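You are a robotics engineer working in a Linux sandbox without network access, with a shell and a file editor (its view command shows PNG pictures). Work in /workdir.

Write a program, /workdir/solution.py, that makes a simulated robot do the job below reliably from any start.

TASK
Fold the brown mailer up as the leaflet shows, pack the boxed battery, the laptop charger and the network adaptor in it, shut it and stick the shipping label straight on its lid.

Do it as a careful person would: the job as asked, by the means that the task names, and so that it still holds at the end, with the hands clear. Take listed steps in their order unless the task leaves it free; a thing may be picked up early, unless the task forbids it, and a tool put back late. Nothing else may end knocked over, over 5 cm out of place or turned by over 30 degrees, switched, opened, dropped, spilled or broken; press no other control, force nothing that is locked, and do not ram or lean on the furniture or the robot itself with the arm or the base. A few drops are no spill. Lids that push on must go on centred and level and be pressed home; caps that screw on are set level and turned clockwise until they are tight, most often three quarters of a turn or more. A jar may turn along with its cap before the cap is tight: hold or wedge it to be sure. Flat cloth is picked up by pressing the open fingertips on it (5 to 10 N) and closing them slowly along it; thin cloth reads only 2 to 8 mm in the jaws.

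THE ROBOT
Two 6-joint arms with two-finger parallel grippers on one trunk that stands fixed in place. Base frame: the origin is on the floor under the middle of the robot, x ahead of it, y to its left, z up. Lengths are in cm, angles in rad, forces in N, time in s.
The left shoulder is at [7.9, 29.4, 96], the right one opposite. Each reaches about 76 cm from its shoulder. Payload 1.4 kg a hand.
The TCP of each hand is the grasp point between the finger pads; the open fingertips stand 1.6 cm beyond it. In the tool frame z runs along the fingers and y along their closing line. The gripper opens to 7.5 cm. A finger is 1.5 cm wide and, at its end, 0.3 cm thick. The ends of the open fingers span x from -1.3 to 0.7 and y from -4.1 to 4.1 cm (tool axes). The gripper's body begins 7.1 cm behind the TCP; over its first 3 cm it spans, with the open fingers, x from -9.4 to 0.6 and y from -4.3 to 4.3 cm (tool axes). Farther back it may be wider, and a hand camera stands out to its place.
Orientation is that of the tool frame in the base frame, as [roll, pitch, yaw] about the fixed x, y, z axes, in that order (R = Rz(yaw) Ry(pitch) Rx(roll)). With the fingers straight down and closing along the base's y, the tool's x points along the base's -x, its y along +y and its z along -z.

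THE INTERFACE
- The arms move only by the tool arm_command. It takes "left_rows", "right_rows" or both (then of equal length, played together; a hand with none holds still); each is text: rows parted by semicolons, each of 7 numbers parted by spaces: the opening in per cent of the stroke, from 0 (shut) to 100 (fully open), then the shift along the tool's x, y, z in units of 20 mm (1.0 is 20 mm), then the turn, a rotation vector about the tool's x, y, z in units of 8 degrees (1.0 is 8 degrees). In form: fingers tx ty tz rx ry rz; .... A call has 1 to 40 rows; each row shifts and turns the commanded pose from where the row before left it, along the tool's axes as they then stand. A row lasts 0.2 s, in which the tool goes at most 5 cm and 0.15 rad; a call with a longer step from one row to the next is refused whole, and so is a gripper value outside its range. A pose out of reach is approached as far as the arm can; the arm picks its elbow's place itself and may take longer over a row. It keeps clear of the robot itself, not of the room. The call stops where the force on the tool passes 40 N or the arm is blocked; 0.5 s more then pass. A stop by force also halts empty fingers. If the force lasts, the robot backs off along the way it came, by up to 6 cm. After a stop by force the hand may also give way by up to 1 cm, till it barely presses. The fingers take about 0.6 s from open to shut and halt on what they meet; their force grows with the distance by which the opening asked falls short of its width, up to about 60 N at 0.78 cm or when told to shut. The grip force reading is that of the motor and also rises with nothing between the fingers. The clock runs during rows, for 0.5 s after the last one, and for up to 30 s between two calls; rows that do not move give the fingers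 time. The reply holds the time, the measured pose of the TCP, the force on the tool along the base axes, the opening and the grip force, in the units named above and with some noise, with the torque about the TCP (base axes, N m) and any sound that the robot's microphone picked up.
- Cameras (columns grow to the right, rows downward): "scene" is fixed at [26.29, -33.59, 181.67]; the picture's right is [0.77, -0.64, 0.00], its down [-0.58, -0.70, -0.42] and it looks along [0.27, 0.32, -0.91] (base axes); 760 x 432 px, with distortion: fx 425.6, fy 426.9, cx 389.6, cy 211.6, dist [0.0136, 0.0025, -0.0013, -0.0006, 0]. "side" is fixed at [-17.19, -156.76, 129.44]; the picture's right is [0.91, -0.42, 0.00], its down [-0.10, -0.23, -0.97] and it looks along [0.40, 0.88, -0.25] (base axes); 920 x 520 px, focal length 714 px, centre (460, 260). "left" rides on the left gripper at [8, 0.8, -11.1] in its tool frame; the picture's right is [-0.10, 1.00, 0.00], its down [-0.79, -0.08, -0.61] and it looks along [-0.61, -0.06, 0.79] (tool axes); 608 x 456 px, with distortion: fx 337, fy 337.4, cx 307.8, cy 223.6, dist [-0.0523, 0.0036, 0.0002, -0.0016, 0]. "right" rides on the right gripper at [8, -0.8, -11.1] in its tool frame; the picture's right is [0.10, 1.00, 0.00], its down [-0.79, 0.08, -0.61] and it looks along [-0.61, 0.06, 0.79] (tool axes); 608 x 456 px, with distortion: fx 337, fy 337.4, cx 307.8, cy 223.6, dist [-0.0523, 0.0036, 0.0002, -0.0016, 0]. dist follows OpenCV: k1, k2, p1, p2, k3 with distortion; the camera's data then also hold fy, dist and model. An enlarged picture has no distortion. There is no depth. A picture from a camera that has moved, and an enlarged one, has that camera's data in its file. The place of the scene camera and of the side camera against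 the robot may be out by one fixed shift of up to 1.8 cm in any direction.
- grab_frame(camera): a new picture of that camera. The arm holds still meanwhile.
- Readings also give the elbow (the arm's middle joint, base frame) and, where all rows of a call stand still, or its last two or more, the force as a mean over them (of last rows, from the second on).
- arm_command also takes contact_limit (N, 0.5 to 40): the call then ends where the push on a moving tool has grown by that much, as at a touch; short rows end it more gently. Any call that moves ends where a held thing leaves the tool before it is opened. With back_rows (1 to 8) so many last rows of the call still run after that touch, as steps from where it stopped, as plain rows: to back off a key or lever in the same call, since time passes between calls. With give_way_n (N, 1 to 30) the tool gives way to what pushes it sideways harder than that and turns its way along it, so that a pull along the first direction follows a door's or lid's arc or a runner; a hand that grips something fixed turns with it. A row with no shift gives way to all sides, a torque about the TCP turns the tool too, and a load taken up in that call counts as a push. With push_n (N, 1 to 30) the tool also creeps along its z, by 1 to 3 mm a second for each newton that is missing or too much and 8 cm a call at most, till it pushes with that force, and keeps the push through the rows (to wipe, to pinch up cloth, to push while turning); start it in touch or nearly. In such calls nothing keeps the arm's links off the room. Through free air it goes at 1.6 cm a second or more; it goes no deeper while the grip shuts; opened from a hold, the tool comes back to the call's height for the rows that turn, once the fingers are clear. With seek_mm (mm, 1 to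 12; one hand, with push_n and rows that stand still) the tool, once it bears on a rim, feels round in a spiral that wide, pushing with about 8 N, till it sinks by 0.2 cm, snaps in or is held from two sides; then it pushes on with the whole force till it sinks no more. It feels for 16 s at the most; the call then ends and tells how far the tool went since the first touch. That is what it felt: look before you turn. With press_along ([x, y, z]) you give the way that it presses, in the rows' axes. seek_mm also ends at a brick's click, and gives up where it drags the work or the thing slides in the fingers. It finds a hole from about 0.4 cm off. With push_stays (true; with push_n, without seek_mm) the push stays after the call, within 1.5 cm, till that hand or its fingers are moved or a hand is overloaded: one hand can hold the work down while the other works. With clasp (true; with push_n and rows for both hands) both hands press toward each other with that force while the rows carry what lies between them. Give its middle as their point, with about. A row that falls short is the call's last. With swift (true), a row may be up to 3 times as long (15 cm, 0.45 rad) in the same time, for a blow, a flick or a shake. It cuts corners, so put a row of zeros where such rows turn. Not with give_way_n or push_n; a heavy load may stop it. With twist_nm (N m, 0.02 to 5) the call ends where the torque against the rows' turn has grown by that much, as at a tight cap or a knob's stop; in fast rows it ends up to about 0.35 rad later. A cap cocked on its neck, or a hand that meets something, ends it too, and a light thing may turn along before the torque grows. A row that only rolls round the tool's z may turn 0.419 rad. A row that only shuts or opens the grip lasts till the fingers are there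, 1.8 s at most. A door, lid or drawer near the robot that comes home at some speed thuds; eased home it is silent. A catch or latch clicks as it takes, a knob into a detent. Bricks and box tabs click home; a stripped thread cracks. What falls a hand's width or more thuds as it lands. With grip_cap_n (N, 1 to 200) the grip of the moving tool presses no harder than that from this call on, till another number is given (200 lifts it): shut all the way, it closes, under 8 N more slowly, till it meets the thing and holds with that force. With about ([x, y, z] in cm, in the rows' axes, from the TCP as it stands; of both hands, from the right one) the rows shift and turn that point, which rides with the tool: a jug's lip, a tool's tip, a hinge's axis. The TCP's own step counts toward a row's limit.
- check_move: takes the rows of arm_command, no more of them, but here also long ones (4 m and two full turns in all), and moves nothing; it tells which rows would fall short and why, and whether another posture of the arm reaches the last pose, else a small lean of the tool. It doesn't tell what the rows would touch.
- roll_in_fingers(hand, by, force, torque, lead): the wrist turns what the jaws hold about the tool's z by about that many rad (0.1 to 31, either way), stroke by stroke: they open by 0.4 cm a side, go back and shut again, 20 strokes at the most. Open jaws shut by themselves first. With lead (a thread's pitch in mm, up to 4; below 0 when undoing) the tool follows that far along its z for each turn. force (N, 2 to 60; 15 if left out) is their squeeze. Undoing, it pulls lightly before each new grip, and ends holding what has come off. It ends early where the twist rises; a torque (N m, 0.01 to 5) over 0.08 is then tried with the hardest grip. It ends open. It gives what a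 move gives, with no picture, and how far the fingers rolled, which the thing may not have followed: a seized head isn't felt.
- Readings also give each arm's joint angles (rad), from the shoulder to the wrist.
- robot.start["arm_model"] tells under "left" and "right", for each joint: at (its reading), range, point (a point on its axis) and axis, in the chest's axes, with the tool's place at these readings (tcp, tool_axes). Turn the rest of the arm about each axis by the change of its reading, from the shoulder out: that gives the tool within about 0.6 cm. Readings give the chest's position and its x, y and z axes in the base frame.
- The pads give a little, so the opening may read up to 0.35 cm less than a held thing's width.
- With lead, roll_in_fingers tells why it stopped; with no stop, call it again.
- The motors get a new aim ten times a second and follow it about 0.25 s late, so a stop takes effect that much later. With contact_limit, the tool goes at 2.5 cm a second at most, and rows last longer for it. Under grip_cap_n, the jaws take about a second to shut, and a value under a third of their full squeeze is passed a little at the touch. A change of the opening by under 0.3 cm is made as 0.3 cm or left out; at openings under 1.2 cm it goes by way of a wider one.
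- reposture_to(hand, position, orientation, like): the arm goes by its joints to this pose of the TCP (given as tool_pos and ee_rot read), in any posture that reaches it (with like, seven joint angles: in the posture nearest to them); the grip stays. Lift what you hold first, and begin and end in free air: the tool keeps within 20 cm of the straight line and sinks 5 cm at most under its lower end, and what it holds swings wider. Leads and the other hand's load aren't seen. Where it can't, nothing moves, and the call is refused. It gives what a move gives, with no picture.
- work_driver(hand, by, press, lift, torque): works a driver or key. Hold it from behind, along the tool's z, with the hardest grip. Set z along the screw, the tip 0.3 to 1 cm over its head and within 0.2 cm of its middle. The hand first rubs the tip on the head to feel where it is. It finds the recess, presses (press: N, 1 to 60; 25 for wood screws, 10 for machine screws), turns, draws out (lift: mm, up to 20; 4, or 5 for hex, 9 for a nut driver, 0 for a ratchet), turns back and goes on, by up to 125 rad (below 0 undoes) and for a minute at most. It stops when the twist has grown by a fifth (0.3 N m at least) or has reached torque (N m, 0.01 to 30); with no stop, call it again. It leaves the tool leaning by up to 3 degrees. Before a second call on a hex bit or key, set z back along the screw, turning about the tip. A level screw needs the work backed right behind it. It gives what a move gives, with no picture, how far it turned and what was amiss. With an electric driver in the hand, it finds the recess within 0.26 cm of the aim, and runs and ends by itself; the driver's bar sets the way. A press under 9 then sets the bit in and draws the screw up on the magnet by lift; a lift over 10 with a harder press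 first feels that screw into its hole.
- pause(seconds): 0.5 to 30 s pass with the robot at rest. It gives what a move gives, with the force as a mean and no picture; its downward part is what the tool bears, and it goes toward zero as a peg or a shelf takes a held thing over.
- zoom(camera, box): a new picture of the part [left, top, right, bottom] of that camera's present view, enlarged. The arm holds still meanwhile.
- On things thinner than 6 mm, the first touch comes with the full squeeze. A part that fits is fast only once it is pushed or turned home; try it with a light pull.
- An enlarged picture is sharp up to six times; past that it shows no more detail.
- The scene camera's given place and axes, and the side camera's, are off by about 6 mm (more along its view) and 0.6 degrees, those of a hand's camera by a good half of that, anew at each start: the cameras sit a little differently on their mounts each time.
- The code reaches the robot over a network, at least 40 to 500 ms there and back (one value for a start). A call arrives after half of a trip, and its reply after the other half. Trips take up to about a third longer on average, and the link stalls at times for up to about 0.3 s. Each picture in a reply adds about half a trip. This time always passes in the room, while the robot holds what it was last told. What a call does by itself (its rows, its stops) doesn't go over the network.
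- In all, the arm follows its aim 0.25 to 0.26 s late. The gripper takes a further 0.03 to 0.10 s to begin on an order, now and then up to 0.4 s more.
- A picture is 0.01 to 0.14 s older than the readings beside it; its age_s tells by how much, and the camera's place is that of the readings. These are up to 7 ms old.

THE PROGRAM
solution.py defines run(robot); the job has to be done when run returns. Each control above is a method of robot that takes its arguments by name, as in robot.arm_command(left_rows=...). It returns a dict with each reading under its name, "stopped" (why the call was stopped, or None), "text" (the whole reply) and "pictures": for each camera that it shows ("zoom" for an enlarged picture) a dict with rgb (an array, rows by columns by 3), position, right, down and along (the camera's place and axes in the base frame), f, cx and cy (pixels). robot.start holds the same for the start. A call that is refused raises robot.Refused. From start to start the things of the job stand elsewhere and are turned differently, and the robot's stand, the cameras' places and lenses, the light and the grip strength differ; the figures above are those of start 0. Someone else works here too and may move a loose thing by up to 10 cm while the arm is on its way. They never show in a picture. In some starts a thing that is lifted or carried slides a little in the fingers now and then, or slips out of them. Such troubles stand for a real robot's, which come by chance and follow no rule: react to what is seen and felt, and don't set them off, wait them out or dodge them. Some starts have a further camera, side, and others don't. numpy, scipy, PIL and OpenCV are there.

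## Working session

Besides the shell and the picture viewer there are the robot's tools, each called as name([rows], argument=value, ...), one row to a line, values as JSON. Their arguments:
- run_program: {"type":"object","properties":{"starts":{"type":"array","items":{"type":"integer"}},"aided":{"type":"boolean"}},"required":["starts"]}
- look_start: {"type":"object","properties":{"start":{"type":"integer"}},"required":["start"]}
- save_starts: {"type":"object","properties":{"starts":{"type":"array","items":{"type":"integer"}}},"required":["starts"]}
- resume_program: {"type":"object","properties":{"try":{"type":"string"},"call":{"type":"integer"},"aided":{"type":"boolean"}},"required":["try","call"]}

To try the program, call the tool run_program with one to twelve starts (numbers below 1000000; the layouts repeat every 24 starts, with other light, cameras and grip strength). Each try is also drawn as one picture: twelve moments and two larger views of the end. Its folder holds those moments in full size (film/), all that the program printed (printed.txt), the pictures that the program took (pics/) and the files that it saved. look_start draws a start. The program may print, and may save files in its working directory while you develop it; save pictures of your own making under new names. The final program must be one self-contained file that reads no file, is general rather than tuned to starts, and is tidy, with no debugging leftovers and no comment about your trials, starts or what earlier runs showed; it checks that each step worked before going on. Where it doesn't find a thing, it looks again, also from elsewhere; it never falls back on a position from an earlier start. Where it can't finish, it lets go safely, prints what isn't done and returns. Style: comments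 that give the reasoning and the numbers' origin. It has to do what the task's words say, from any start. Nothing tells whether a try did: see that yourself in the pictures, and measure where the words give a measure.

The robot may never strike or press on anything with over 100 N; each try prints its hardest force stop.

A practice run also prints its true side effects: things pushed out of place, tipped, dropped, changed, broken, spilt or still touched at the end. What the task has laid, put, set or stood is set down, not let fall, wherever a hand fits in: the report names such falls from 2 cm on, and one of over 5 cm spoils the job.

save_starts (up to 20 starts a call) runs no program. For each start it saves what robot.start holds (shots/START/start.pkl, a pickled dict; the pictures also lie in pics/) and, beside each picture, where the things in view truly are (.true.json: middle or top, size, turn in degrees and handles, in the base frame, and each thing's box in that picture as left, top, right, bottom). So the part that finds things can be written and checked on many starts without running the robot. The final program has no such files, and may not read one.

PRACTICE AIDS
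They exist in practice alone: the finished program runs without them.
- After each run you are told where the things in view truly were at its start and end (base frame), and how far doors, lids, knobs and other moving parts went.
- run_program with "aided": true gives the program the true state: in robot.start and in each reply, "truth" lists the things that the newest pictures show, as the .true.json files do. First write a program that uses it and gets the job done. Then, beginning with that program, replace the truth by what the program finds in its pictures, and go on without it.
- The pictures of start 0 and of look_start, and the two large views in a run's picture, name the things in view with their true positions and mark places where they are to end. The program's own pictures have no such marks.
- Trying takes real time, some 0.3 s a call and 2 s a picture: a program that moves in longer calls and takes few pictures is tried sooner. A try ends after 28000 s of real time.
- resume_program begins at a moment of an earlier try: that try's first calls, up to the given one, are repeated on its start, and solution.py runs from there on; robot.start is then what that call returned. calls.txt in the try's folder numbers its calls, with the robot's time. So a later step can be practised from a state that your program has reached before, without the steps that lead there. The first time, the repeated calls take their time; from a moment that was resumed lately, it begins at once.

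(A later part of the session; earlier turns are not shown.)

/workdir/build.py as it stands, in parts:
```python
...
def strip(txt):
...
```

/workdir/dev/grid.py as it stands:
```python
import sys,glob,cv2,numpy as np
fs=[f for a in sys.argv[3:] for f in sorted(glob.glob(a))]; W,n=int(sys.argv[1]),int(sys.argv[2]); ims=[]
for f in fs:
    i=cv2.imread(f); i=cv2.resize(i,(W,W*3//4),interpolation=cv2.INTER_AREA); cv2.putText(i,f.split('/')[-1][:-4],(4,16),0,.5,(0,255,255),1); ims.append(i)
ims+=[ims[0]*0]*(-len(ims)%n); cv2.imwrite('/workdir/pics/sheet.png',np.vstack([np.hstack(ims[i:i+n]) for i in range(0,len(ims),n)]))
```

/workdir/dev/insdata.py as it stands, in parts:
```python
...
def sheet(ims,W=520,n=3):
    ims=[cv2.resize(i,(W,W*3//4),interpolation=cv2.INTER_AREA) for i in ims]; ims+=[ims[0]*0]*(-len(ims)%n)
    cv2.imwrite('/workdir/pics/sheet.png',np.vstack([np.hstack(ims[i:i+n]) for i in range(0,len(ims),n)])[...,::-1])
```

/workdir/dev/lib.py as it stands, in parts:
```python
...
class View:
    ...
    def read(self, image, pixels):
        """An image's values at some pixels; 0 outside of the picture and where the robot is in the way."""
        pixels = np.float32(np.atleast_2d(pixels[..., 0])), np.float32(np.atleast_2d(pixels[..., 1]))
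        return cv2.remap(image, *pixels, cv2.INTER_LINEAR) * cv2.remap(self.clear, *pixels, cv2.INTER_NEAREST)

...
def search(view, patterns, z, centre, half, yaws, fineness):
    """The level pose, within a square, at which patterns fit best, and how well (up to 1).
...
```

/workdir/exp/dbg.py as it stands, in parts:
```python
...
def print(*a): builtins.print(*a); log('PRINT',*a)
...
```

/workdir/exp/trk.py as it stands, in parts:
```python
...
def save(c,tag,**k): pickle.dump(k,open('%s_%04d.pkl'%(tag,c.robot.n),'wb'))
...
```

View /workdir/pics/sheet.png

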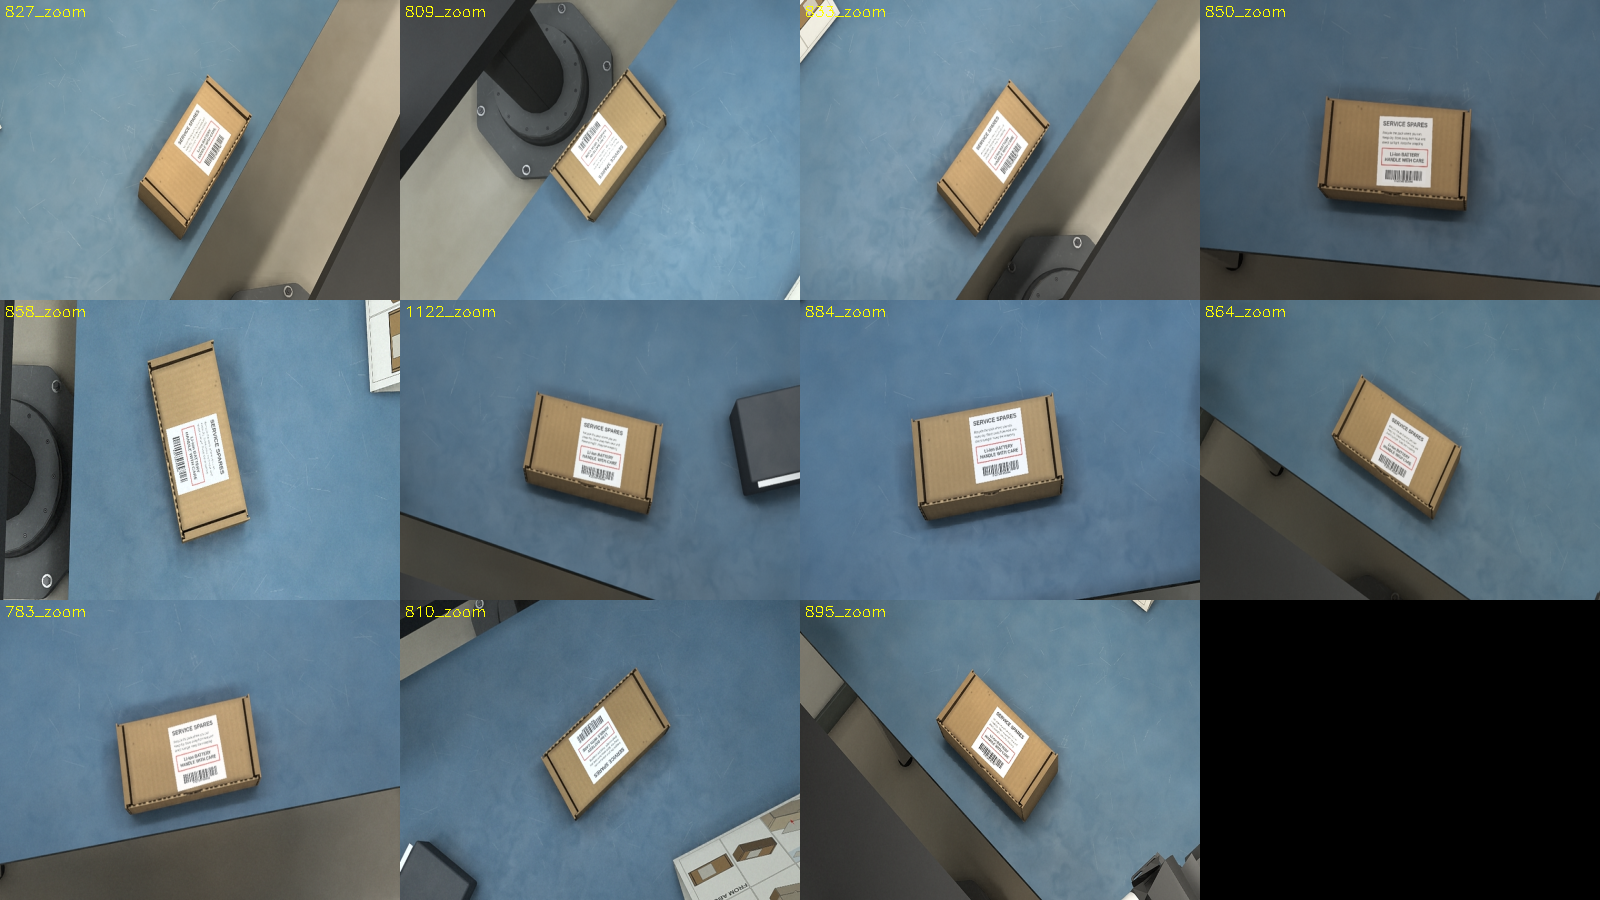

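```bash
cd /workdir; sed -n '/^class Arms/,$p' src/30_motion.py | sed -n 1,175p; sed -n '/def go(/,/def back_off/p' src/40_cell.py | head -80; cat exp/w.py; sed -n '/def steps_run/,$p' exp/dbg.py | head -50
```

```text
class Arms:
    """A waypoint is a true tool pose, or a tuple of that, a push (N; None for none) and perhaps an opening (%)."""

    def __init__(self, robot):
        self.robot, self.reply, self.clicked = robot, robot.start, False
        self.astray = set()  # arms whose commanded pose is no longer known exactly
        self.cal = {s: Calibration(s) for s in SIDES}
        self.cmd = {s: self.reading(s) for s in SIDES}
        self.aim = dict(self.cmd)
        self.push = {s: NO_PUSH for s in SIDES}
        self.opening = {s: min(self.width(s) / STROKE, 100) for s in SIDES}

    def reading(self, side):
        R = Rotation.from_euler("xyz", self.reply[side + "_ee_rot"]).as_matrix()
        return pose(R, self.reply[side + "_tool_pos"])

    def at(self, side):
        return self.cal[side].true_pose(self.reading(side))

    def lag(self, side, tip=TIP):
        """From where a point of the tool is to where it should be."""
        return apply(self.aim[side], tip) - apply(self.at(side), tip)

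    def width(self, side):
        return self.reply[side + "_gripper_width"]

    def calibrate(self, side, cal):
        self.cal[side] = cal
        self.aim[side] = cal.true_pose(self.cmd[side])

    def note(self, reply):
        self.reply = reply
        self.clicked |= bool(re.search("heard.*click", reply["text"]))

    def wait(self, seconds):
        self.note(self.robot.pause(seconds=seconds))

    def anchor(self, side):
        """Rows are steps from the last command, which is unknown after a stop; this names an absolute pose again."""
        T = self.cmd[side] = self.reading(side)
        self.astray.discard(side)
        try:
            self.note(self.robot.reposture_to(hand=side, position=T[:3, 3].tolist(),
                                              orientation=Rotation.from_matrix(T[:3, :3]).as_euler("xyz").tolist()))
        except self.robot.Refused:
            pass

    def relax(self, side):
        self.anchor(side)
        self.aim[side], self.push[side] = self.cal[side].true_pose(self.cmd[side]), NO_PUSH

    def steps(self, side, waypoints, speed, opening=None):
        """Waypoints cut up into (pose, push, opening) for each row of 0.2 s."""
        out, A, F = [], self.aim[side], self.push[side]
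        g = self.opening[side] if opening is None else opening
        for waypoint in waypoints:
            B, G, h = (*waypoint, g)[:3] if isinstance(waypoint, tuple) else (waypoint, None, g)
            G = NO_PUSH if G is None else np.concatenate([G, np.zeros(6 - len(G))])
            n = math.ceil(max(np.linalg.norm(B[:3, 3] - A[:3, 3]) / (speed * 0.2), np.linalg.norm((G - F)[:3]) / 2.5,
                              np.linalg.norm(rotvec(A[:3, :3].T @ B[:3, :3])) / min(0.13, 0.03 + speed * 0.01),
                              abs(h - g) / 12, 1) - 1e-6)
            out += [(blend(A, B, t), F + (G - F) * t, g + (h - g) * t) for t in np.arange(1, n + 1) / n]
            A, F, g = B, G, h
        return out

    def send(self, todo, options):
        """One call with as many of the steps as fit; gives the number of the step that each row belongs to."""
        rows, owners = {s: [] for s in todo[0]}, []
        for side in self.astray.intersection(rows):
            self.anchor(side)
        for k, step in enumerate(todo):
            goals = {s: self.cal[s].command(T, push) for s, (T, push, _) in step.items()}
            # The interface takes 40 rows of up to 5 cm and 0.15 rad.
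            n = math.ceil(max(max(np.linalg.norm(D[:3, 3]) / 4.5, np.linalg.norm(rotvec(D[:3, :3])) / 0.14, 1)
                              for D in (inv(self.cmd[s]) @ goal for s, goal in goals.items())))
            if owners and len(owners) + n > 40:
                break
            for s, goal in goals.items():
                for left in range(n, 0, -1):
                    D = inv(self.cmd[s]) @ blend(self.cmd[s], goal, 1 / left)
                    row = [np.clip(step[s][2], 0, 100), *(D[:3, 3] / 2.0), *(rotvec(D[:3, :3]) / rad(8))]
                    rows[s].append(" ".join("%.5f" % v for v in row))
                    self.cmd[s] = self.cmd[s] @ D
                self.cmd[s] = goal
                self.aim[s], self.push[s], self.opening[s] = step[s]
            owners += [k] * n
        self.note(self.robot.arm_command(**{s + "_rows": ";".join(r) for s, r in rows.items()}, **options))
        return owners

    def play(self, plans, carrying=False, **options):
        todo = [{s: plan[min(k, len(plan) - 1)] for s, plan in plans.items()}
                for k in range(max(map(len, plans.values())))]
        while todo:
            owners = self.send(todo, options)
            # The robot trims rows that come near its own body. A little of that does no harm to the soft arm's work,
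            # least of all to a hard push, which is sent some 4 cm past its place for each 10 N.
            trimmed = [float(cm) for cm in re.findall(r"short by ([\d.]+) cm", self.reply["text"])]
            harmless = 1.5 + 0.1 * max(np.linalg.norm(self.push[s][:3]) for s in plans)
            self.astray.update(plans if trimmed else ())
            stopped = self.reply["stopped"] or ("a row fell short" if max(trimmed, default=0) > harmless else None)
            if not stopped:
                todo = todo[owners[-1] + 1:]
            elif "left the tool" in stopped and not carrying:
                # The robot takes a panel that springs off a finger for a lost load. Both arms then stand
                # where they stopped, so the idle one has to take up its push again.
                row = re.search(r"row (\d+)", stopped)
                done = owners[min(int(row.group(1)), len(owners)) - 1 if row else -1]
                idle = {s: (self.aim[s], self.push[s], self.opening[s]) for s in SIDES}
                todo = [{**idle, **step} for step in todo[done:]]
                self.cmd = {s: self.reading(s) for s in SIDES}
            else:
                for s in SIDES:
                    self.relax(s)
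                raise Halted(stopped)

    def move(self, side, waypoints, speed=15, opening=None, **options):
        self.play({side: self.steps(side, waypoints, speed, opening)}, **options)

    def move_both(self, waypoints_of, speed=15, opening=None):
        self.play({s: self.steps(s, waypoints_of(s), speed, opening) for s in SIDES})

    def set_opening(self, side, opening, rows=3, **options):
        self.move(side, [(self.aim[side], self.push[side])] * rows, opening=opening, **options)

    def settle(self, side, **options):
        """Take out the arm's sag and the lag from its friction; gives the push that does it."""
        for _ in range(2):
            lag, J = self.lag(side), jacobian(side, solve_arm(side, self.aim[side])[0])[:3]
            give = 100 * J / STIFFNESS @ J.T + 0.1 * np.eye(3)  # cm/N, with a floor that keeps the push small
            if np.linalg.norm(lag) > 0.15:
                self.move(side, [(self.aim[side], self.push[side][:3] + np.linalg.solve(give, lag))] * 2, **options)
        return self.push[side][:3]

    def balls(self, side):
        """Where the arm is now."""
        q = solve_arm(side, self.at(side))[0]
        return np.vstack([arm_balls(side, q, hand_balls(side, self.width(side) / STROKE)), upper_arm(side, q)])
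    def go(self, side, T, opening=None, margin=2.5, speed=22, without=(), load=None):
        """Through free air to a pose, along straight lines in joint space, which never leave the arm's reach."""
        opening = self.arms.opening[side] if opening is None else opening
        gap, start = self.clearance(side, opening, without, load), self.arms.aim[side]
        ends = [solve_arm(side, E)[0] for E in (start, T)]
        if solve_arm(side, T)[1] < 0:
            raise Trouble("the %s hand can't reach its work" % side)
        tight = [gap(q) for q in ends]

        def free(q):
            # Close to either end the way may be as narrow as that end is.
            return gap(q) > min(wanted, *(g - 0.3 + 0.15 * np.linalg.norm((q - e) * LEVERS) for g, e in zip(tight, ends)))

        def line(a, b, step):
            return np.linspace(a, b, math.ceil(np.linalg.norm((b - a) * LEVERS) / step) + 1)[1:]

        nodes, usable = [], []
        for E, d in itertools.product((start, T), (3, 7, 14)):
            for way in (UP, -E[:3, 2], UP - E[:3, 2], (-1, 0, 1), (0, 1 if side == "left" else -1, 0.5)):
                nodes.append(solve_arm(side, shifted(E, unit(way) * d))[0])
        nodes.append(solve_arm(side, home_pose(side))[0])
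        for wanted, extra in ((margin, 0), (margin, 80), (0.9, 80)):
            nodes += [q + self.rng.normal(0, 8, 6) / LEVERS for q in self.rng.choice(ends + usable, extra)]
            usable = [q for q in nodes if solve_arm(side, chain(side, q)[-1])[1] > 0.1 and free(q)]
            route = cheapest_route(ends + usable, LEVERS, lambda a, b: all(map(free, line(a, b, 1.5))))
            if route:
                break
        else:
            raise Trouble("the %s hand finds no free way" % side)
        waypoints = []
        for a, b in zip(route, route[1:]):
            # The arm cuts corners, so it rests for a row at each.
            waypoints += [chain(side, q)[-1] for q in (*line(a, b, speed * 0.19), b)]
        self.arms.move(side, waypoints + [T], speed, opening, carrying=load is not None)
        if np.linalg.norm(self.arms.lag(side)) > 3:
            self.arms.relax(side)
            raise Halted("the %s hand did not get where it was sent" % side)

    def go_home(self, side):
        if np.linalg.norm(self.arms.aim[side] - home_pose(side)) > 0.1:
            self.go(side, home_pose(side), speed=25)

    def back_off(self):
def d_ends(c):
    for side in ("right","left"): raise_end(c,Hand(c,side))
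    save_state(c,'raised'); DEV['peek']=1
    roll_end(c,Hand(c,'left')); DEV['peek']=0; roll_end(c,Hand(c,'right'))
    c.locked.update(UPRIGHT); c.angles.update(UPRIGHT, lid=c.angles["lid"] + c.angles["back"] - UPRIGHT["back"])
def run(robot):
    steps_run(robot,[('ready',d_ready),('walls',fold_walls),('ears',fold_in_ears),('ends',d_ends),('pack',d_pack),('close',close_up),('label',d_label)],dict(peek=0))
def steps_run(robot,steps,dev={}):
    robot=Counting(robot); first=0; names=[n for n,_ in steps]
    pos=np.array(robot.start.get('left_tool_pos',[0]*3)+robot.start.get('right_tool_pos',[0]*3))
    sts=[pickle.loads(zlib.decompress(base64.b64decode(b))) for b in RESUME.values()] if robot.start.get('clock',1)>0.5 else []
    if sts:
        st=min(sts,key=lambda s:np.abs(pos-s['pos']).sum()); c=Cell.__new__(Cell); c.__dict__.update(st['cell']); c.robot=robot; [c.__dict__.setdefault(k,v) for k,v in dict(needs=[],packed=[],locked={},tints={k:[] for k in ('scene','left','right')},pinched="front",pinching=None,holding=None).items()]; c.rng=np.random.default_rng(0)
        c.leaflet=[(Slab(o,30),T) for o,T in c.leaflet]; c.overhead=View.__new__(View); c.overhead.__dict__.update(st['over'])
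        a=c.arms=Arms.__new__(Arms); a.__dict__.update(st['arms']); a.astray=set(); a.robot=robot; a.reply=robot.start; a.cal={s:Calibration(s,x) for s,x in a.cal.items()}
        robot.n=st['n']; TR.update(st['TR']); TRN.update(st['TRN']); DEV.update(st['DEV']); first=names.index(st['done'])+1
    else: c=Cell(robot)
    DEV['t0']=time.process_time(); DEV.update(dev)
    for n,f in steps[first:]:
        try: f(c)
        except Exception as e:
            log('FAIL',n,repr(e) if isinstance(e,Trouble) else traceback.format_exc()[-700:]); break
        c.arms.wait(.5); save_state(c,n)
        log('==',n,'n%d t%.0f p%d cpu%.0f'%(robot.n,c.arms.reply['clock'],robot.pics,time.process_time()-DEV['t0']),pp(c.B),'')
    return c
def d_cal_old(c):
    look_round(c); e=calibrate(c); log('  cal max',round(max(np.median(x) for x in e),2),len(e))
    if TR:
        DEV['G']=c.B@inv(true_box()); log('  gauge',perr(c.B,inv(DEV['G'])@c.B))
    v=c.look_down(); find_table(c,v); L=find_label(c.look_down(square_round(c.label,14)),c.label[:2,3],5); c.label=c.label if L is None else L
    for n in ITEM_SIZES: locate(c,n)
    if TR: log('  edge %.1f'%c.table[0],*['%s %s;'%(n[0],perr(T,true_pose_of(n),180)) for n,T in c.items.items()],perr(c.label,true_pose_of('label')))
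_cmd=Calibration.command; _clip=[0,0]
def _command(s,T,push):
    q=solve_arm(s.side,inv(s.foot)@T)[0]-s.offsets
    if push.any(): q=q+jacobian(s.side,q).T@push/STIFFNESS
    d=q-np.clip(q,JOINT_LOW+.02,JOINT_HIGH-.02); k=np.abs(d).argmax()
    if abs(d[k])>.05:
        f=[x.name for x in traceback.extract_stack() if x.name not in('_command','<dictcomp>','send','play','move','move_both','<lambda>')][-1]
        if (f,k)!=_clip[0] or abs(d[k])>1.6*_clip[1]: _clip[:]=(f,k),abs(d[k]); log('   CLIP',f,s.side[0],'j%d %.2f'%(k+1,d[k]))
    return _cmd(s,T,push)
Calibration.command=_command
```

```bash
cd /workdir; sed -n '/^class Counting/,/^def /p' exp/dbg.py | head -40; sed -n 60,76p runs/173_start131/calls.txt; for s in 137 143; do echo $s; grep -n reposture runs/173_start$s/calls.txt | awk '{printf "%s ", $1" "$2}'; echo; done
```

```text
class Counting:
    def __init__(s,robot): s._r=robot; s.n=0; s.start=robot.start; s.Refused=robot.Refused; s.pics=0; s.note(robot.start)
    def note(s,r):
        for t in r.get('truth',()):
            n=t['name'].replace('brown mailer ',''); TR[n]=t; TRN[n]=s.n
    def __getattr__(s,name):
        f=getattr(s._r,name)
        def g(**k):
            r=f(**k); s.n+=1; s.note(r); s.pics+=name in('zoom','grab_frame'); s.last=r
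            m=re.search('heard[^\n]*',r['text'])
            if m: log('   ',s.n,m.group(0)[:40])
            if r.get('stopped') and 'left the tool' not in r['stopped']: log('   STOP',s.n,r['stopped'][:110])
            m=re.search('[^\n]*short[^\n]*',r['text'])
            if m: log('   SHORT',s.n,m.group(0)[:160])
            return r
        return g
DEV={'G':np.eye(4)}
def true_pose_of(n,z=74.):
60 120.1 s arm_command
61 121.3 s arm_command
62 122.2 s arm_command
63 123.2 s arm_command
64 124.6 s arm_command
65 127.5 s arm_command
66 129.7 s arm_command
67 131.3 s arm_command
68 132.1 s reposture_to
69 136.5 s arm_command
70 137.3 s reposture_to
71 138.1 s arm_command
72 138.9 s reposture_to
73 139.7 s reposture_to
74 140.9 s arm_command
75 141.8 s arm_command
76 144.2 s arm_command
137
224:224 482.9 225:225 483.7 725:725 1656.4 726:726 1657.2 753:753 1704.7 754:754 1705.4 781:781 1752.2 782:782 1753.0 809:809 1799.9 810:810 1800.7 
143
506:506 1116.1 507:507 1117.0 
```

```bash
cd /workdir; sed -n '/^def wall_needs/,/^END_PARTS/p' src/60_fold.py; grep -n "def say" -A14 exp/*.py | head -40; cat dev/slides.py | head -30; sed -n '/^OUTLINES\|^PANELS\|^SLABS/,+28p' src/20_mailer.py | head -60; sed -n 1,22p runs/172_start104/log.txt | cut -c1-170
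```

```text
def wall_needs(side):
    """One hand raises the front wall and then holds the mailer, while the other one sets both walls."""
    return ([(side, T) for T in (at_front_edge(0, radius=18.2), at_front_edge(4, WALK[2]), BEFORE_FRONT, HOLD_INNER_WALL)]
            + [(OTHER[side], T) for T in (HOLD_BACK_WALL, shifted(BACK_UP.pose(10), X * 4.5), BACK_UP.pose(35),
                                          shifted(FRONT_OVER.pose(17), (0, -2, 1)), BACK_OVER[-1][0])])


def fold_walls(cell):
    hand = Hand(cell, max(SIDES, key=lambda side: best_place(cell, wall_needs(side))[1]))
    make_room(cell, wall_needs(hand.side))
    fold_until(cell, "raise the front wall", dict(front=28, back=7), ["lid"], lambda n: raise_front(cell, hand, n))
    fold_until(cell, "set the back wall", dict(back=66, lid=-20), ["flap", "left back ear", "right back ear"],
               lambda _: overbend_back(cell, hand.other))
    fold_until(cell, "set the front wall", dict(front=70), [], lambda _: overbend_front(cell, hand.other))
    hand.leave(UP * 4)


# ---------------------------------------------------------------------------
# Leaflet steps 3 to 5: ears, outer walls, inner walls. One hand holds the
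# mailer by its front wall or by its lid, which also keeps that wall upright.
# ---------------------------------------------------------------------------
END_PARTS = ("outer", "top", "inner", "front ear", "back ear")
exp/dbg.py:49:def say(hand,tag='',tip=TIP):
exp/dbg.py-50-    c,side=hand.cell,hand.side; a=c.arms; Rb=c.B[:3,:3]*((1,1,1) if side=='right' else (-1,1,1)); A=true_angles() if TR else {}
exp/dbg.py-51-    if TR and DEV.get('peek',0): c.robot.grab_frame(camera='scene'); A=true_angles()
exp/dbg.py-52-    log('   ',tag,side[0],apply(hand.at,tip),'lag',hand.lag(tip),'F',(felt(a,side)@Rb).round(),'w%.2f'%a.width(side),*(['|',perr(true_box(),c.B),TR['brown mailer']['tilt'] or '',angs(A)] if TR and DEV.get('peek',0) else []))
exp/dbg.py-53-def note(*a): log('  ',*a)
exp/dbg.py-54-def signature(r): return (round(r['clock'],1),)+tuple(np.round(r['left_tool_pos'],1))
exp/dbg.py-55-def save_state(c,done):
exp/dbg.py-56-    d={k:v for k,v in c.__dict__.items() if k not in('robot','arms','overhead','rng')}; a={k:v for k,v in c.arms.__dict__.items() if k not in('robot','reply')}
exp/dbg.py-57-    a['cal']={s:k.x for s,k in a['cal'].items()}; d['leaflet']=[(s.outline,T) for s,T in c.leaflet]
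exp/dbg.py-58-    o={k:getattr(c.overhead,k) for k in('T','f','c','size')}
exp/dbg.py-59-    pickle.dump(dict(cell=d,arms=a,over=o,done=done,n=c.robot.n,TR=TR,TRN=TRN,DEV=DEV,pos=c.arms.reply['left_tool_pos']+c.arms.reply['right_tool_pos']),open('state_%s.pkl'%done,'wb'))
exp/dbg.py-60-def steps_run(robot,steps,dev={}):
exp/dbg.py-61-    robot=Counting(robot); first=0; names=[n for n,_ in steps]
exp/dbg.py-62-    pos=np.array(robot.start.get('left_tool_pos',[0]*3)+robot.start.get('right_tool_pos',[0]*3))
exp/dbg.py-63-    sts=[pickle.loads(zlib.decompress(base64.b64decode(b))) for b in RESUME.values()] if robot.start.get('clock',1)>0.5 else []
from state import *
import lib,time,sys
np.set_printoptions(precision=1,suppress=True,linewidth=200)
out=[]; lib.note=lambda *a: out.append(' '.join(map(str,a)))
for k in map(int,sys.argv[1:]) if sys.argv[1:] else range(24):
    c=cell_of(k); c.items={}; t=time.time()
    try: c.leaflet=load('144_start%d'%k,'ready').leaflet
    except Exception: pass
    for s in SIDES: c.arms.aim[s]=home_pose(s)
    c.arms.at=lambda s:c.arms.aim[s]
    side=max(SIDES,key=lambda s:best_place(c,wall_needs(s))[1]); goal,w=best_place(c,wall_needs(side)); print(k,pp(c.B),'->',pp(goal),side)
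    for n in range(9):
        if np.linalg.norm(goal-c.B)<1e-3: break
        try: path=slide_path(c,goal); tr,count=best_tracks(c,path[:26])
        except Trouble as e: print('    ',e); break
        c.B=path[count-1]; print('    ',out[-1].replace('array',''),'of',len(path),pp(c.B),'lean',[round(max(math.degrees(math.acos(min(1,-T[2,2]))) for T in x.poses[:count])) for x in tr.values()],'%.0fs'%(time.time()-t)); t=time.time()
PANELS = die_line()
CREASES = list(PANELS)
SLABS = {name: Slab(panel[3], BOARD) for name, panel in PANELS.items()}


def panel_frames(angles):
    """Where each panel's flat coordinates lie in the mailer's frame, for crease angles in degrees."""
    frames = {None: pose(p=(0, 0, BOARD / 2))}
    for name in CREASES:
        parent, point, axis, _ = PANELS[name]
        frames[name] = frames[parent] @ about(np.array([*point, 0.0]), np.array([*axis, 0.0]) * rad(angles.get(name, 0)))
    del frames[None]
    return frames


def mailer_parts(B, angles):
    return [(SLABS[name], B @ T) for name, T in panel_frames(angles).items()]


# ---------------------------------------------------------------------------
# The other things; each has its frame under its middle
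# ---------------------------------------------------------------------------
ITEM_SIZES = {"battery": (16.4, 5.6, 1.7), "charger": (9.2, 4.4, 2.3), "adaptor": (6.6, 2.6, 1.6)}
ITEM_SLABS = {name: block(*size) for name, size in ITEM_SIZES.items()}
# The label's frame lies in its middle; it juts out from the feeder toward -Y, as far as the peel edge.
LABEL = block(7.6, 7.6, 0.04)
FEEDER = block(12.0, 11.8, 7.5)
LABEL_Z = TABLE_Z + 7.5

  edge 19.7 b -0.3 0.0 -0.5; c 1.0 -0.4 -1.6; a -0.2 -0.1 0.9; -0.4 0.0 5.5
== ready n65 t126 p24 cpu6 30.8 3.6 -106 
   place 30.8 3.6 -106 -> 37.5 2.5 -82
   aside charger 36.4 39.9 97
   pick charger 1 est 0.5 0.1 0.3 true 0.5 -0.1 0.9
    grip charger l [37.3 -4.8  0.6] lag [ 0.2 -0.   0.1] F [ 0. -0.  0.] w4.37
   place 30.8 3.6 -106 -> 37.5 2.5 -82
   slide 11 11 11.7 [array([-14.9,  -5.6]), array([14.9,  5.6])]
    down l [16.1 -7.1 -0.2] lag [-0.1  0.4  0.3] F [-0. -0. -3.] w0.00
    down r [16.5  6.2 -0.4] lag [-0.4  0.5  0.5] F [-0.  0. -3.] w0.00
      5 slipped 0.3 [-0.2  0.2 -0. ] [ 0.8  0.1 -0. ]
      10 slipped 0.4 [-2.4 -0.2 -0.1] [ 2.6  1.6 -0.1]
  see 95 moved 0.1 -1.4 -11.1 
   place 36.1 2.2 -93 -> 37.5 2.5 -82
   slide 5 5 5.3 [array([-14.9,  -5.6]), array([14.9,  5.6])]
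    down l [16.3 -7.1 -0.2] lag [-0.2  0.3  0.3] F [ 0.  0. -4.] w0.00
    down r [16.3  6.4 -0.4] lag [-0.3  0.4  0.5] F [-0. -0. -4.] w0.00
      4 slipped -0.3 [ 0.5  0.1 -0. ] [-0.9 -0.3 -0. ]
  see 106 
    edge l [  4.1 -10.4   0.1] lag [-0.5 -0.1  0.1] F [-0.  7. -2.] w3.46
    walked l [  4.2 -10.2   1.6] lag [-0.4 -0.3  0. ] F [-1.  6.  1.] w3.46
    up l [ 4.4 -5.6 12. ] lag [-0.2  0.7  0.2] F [-1.  5. -1.] w3.40
```

```bash
cd /workdir; ls runs/173_start131/film; P=runs/173_start131; python3 - <<'E'
from PIL import Image
P='/workdir/runs/173_start131/'
import glob
a=Image.open(glob.glob(P+'film/07_*')[0]); print(a.size)
w,h=a.size
a=a.crop((int(w*.25),int(h*.25),int(w*.75),int(h*.95))).resize((800,630),Image.LANCZOS)
b=Image.open(P+'pics/099_zoom.png').resize((800,600))
s=Image.new('RGB',(1600,630)); s.paste(a,(0,0)); s.paste(b,(800,0)); s.save('/workdir/pics/sheet.png')
E
```

```text
00_0s.png
01_12s.png
02_32s.png
03_55s.png
04_74s.png
05_95s.png
06_109s.png
07_131s.png
08_151s.png
09_180s.png
10_215s.png
11_240s.png
(640, 400)
```

View /workdir/pics/sheet.png

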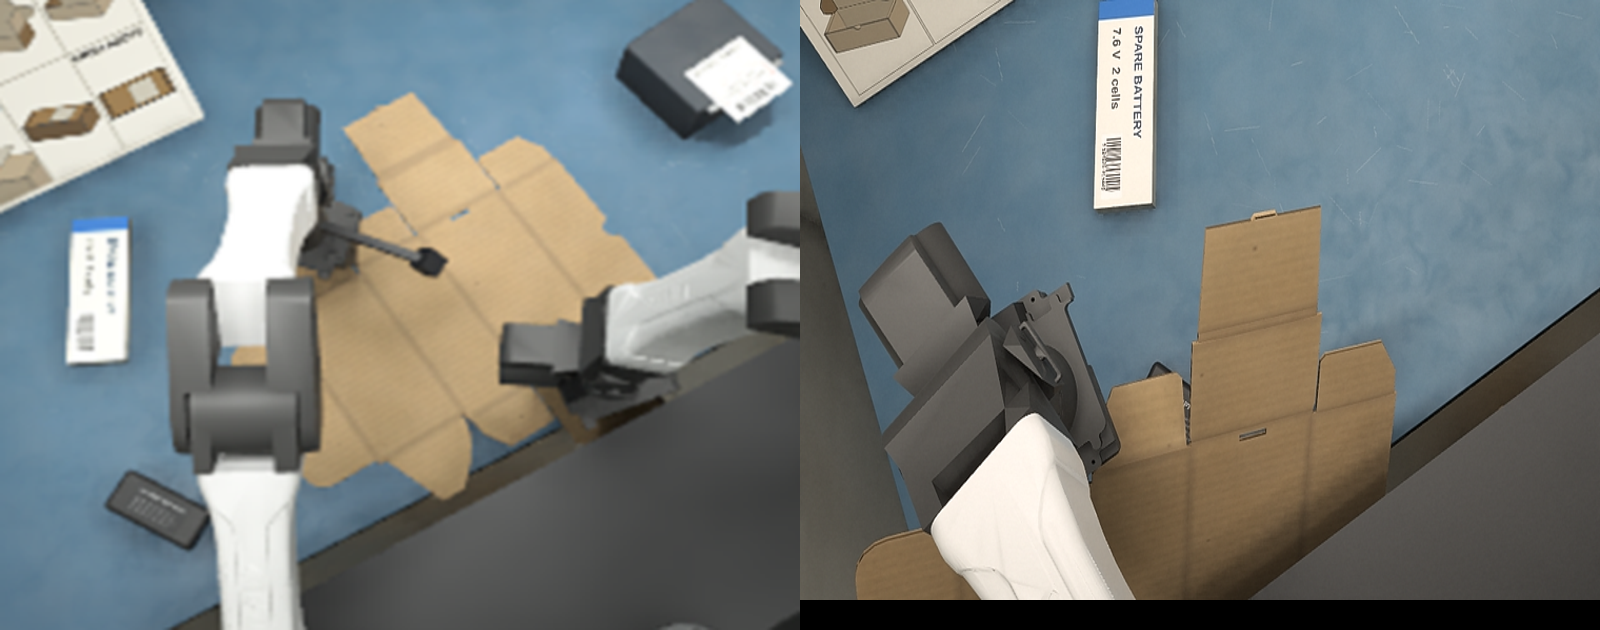

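```bash
cd /workdir; python3 - <<'E'
import re,glob,collections
C=collections.Counter(); rows=[]
for f in sorted(glob.glob('runs/1[4-7]*/log.txt')):
    if int(f.split('/')[1].split('_')[0])<146: continue
    L=open(f).read().split('\n')
    for i,l in enumerate(L):
        m=re.match(r'   slide (\d+) (\d+) \S+ \[array\(\[(.*?)\]\), array\(\[(.*?)\]\)',l)
        if m:
            k=tuple(abs(round(float(x.split(',')[0]))) for x in m.groups()[2:]); C[k]+=1
            nxt=[]
            for x in L[i+1:i+14]:
                if 'slipped' in x: nxt.append(x.split()[2])
                if x.startswith('  see') or 'again' in x: nxt.append(x.strip()[:60]); break
            if 12 in k: rows.append((f.split('/')[1],k,m.group(1),' '.join(nxt)))
print(C)
for r in rows: print(*r)
E
sed -n '/^def die_line/,/^PANELS/p' src/20_mailer.py
```

```text
Counter({(15, 15): 80, (15, 10): 3, (12, 15): 3, (15, 12): 1, (10, 15): 1, (12, 12): 1})
153_start39 (12, 15) 26 see 146 moved 2.6 1.9 2.0
153_start43 (15, 12) 24 see 114 moved -4.1 10.7 -21.7
154_start63 (12, 15) 26 2.3 see 136 moved 3.4 2.0 4.2
172_start106 (12, 12) 8 2.8 see 183
172_start111 (12, 15) 26 0.0 0.6 0.9 0.9 see 158 moved -1.0 1.0 0.6
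def die_line():
    """name -> (parent, point on the crease, its axis, outline); a positive turn folds a panel up.
    The bottom counts as hinged to the table, since it tips up about the back crease when the lid weighs it down."""
    panels = {
        "bottom": (None, (0, 4.9), (-1, 0), both_halves([(10.32, -4.9), (10.32, 4.9)])),
        "front": ("bottom", (0, -4.9), (-1, 0), both_halves([(9.98, -12.12), (9.98, -4.9)])),
        "back": ("bottom", (0, 4.9), (1, 0), both_halves([(9.98, 4.9), (9.98, 12.2)])),
        "lid": ("back", (0, 12.2), (1, 0), both_halves([(9.22, 12.2), (9.22, 21.68)])),
        "flap": ("lid", (0, 21.68), (1, 0), both_halves(
            [(8.68, 21.68), (8.68, 26.15), (8.52, 26.98), (8.05, 27.67), (7.33, 28.14), (6.5, 28.3)])),
    }
    ear = [(9.98, 5.23), (13.94, 5.23), (14.35, 5.64), (14.35, 10.36), (11.87, 11.83), (9.98, 11.98)]
    ends = {
        "front ear": ("front", 9.98, [(x, -y) for x, y in ear[::-1]]),
        "back ear": ("back", 9.98, ear),
        "outer": ("bottom", 10.32, [(10.32, -4.9), (10.8, -5.02), (17.62, -5.02), (17.62, 5.02),
                                    (10.8, 5.02), (10.32, 4.9)]),
        "top": ("outer", 17.62, [(17.62, -4.62), (18.31, -4.62), (18.31, 4.62), (17.62, 4.62)]),
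        "inner": ("top", 18.31, [(18.31, -4.62), (25.22, -4.32), (25.22, 4.32), (18.31, 4.62)]),
        "wing": ("lid", 9.22, [(9.22, 12.46), (10.24, 12.56), (11.28, 12.93), (12.34, 13.47), (13.4, 14.27),
                               (14.42, 15.23), (15.48, 16.48), (15.48, 18.77), (9.22, 21.0)]),
    }
    for name, (parent, x, outline) in ends.items():
        for side, s in (("left", -1), ("right", 1)):
            up = parent if parent in panels else side + " " + parent
            panels[side + " " + name] = (up, (s * x, 0), (0, -s), outline if s > 0 else mirrored(outline))
    return panels


PANELS = die_line()
```

```bash
cd /workdir; cat > dev/picsat.py <<'E'
"""picsat.py TRY first last: the pictures taken by those calls"""
import sys,glob,re
t,a,b=sys.argv[1],int(sys.argv[2]),int(sys.argv[3])
calls=[int(l.split()[0]) for l in open(f'/workdir/runs/{t}/calls.txt') if re.search('zoom|grab_frame',l)]
pics=sorted((p for p in glob.glob(f'/workdir/runs/{t}/pics/*.png') if '/000_' not in p),key=lambda p:int(p.split('/')[-1].split('_')[0]))
assert len(calls)==len(pics),(len(calls),len(pics))
print(' '.join(p for c,p in zip(calls,pics) if a<=c<=b))
print([c for c in calls if a<=c<=b],file=sys.stderr)
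E
python3 dev/grid.py 400 4 $(python3 dev/picsat.py 173_start137 705 850); sed -n 708,735p runs/173_start137/calls.txt | awk '{printf "%s:%s:%s ", $1,$2,$4}'
```

```text
708:1624.6:arm_command 709:1629.4:arm_command 710:1629.5:zoom 711:1630.2:zoom 712:1634.4:arm_command 713:1635.5:pause 714:1635.5:grab_frame 715:1637.2:arm_command 716:1638.2:arm_command 717:1639.2:arm_command 718:1640.3:pause 719:1640.4:grab_frame 720:1642.1:arm_command 721:1647.0:arm_command 722:1648.2:arm_command 723:1650.6:arm_command 724:1655.6:arm_command 725:1656.4:reposture_to 726:1657.2:reposture_to 727:1658.4:arm_command 728:1659.6:arm_command 729:1659.7:zoom 730:1663.4:arm_command 731:1664.5:pause 732:1664.6:grab_frame 733:1668.1:arm_command 734:1671.5:arm_command 735:1672.6:pause [710, 711, 714, 719, 729, 732, 736, 738, 739, 742, 747, 757, 760, 764, 766, 767, 770, 775, 785, 788, 792, 794, 795, 798, 803, 813, 816, 820, 822, 823, 826, 831, 838, 841, 850]
```

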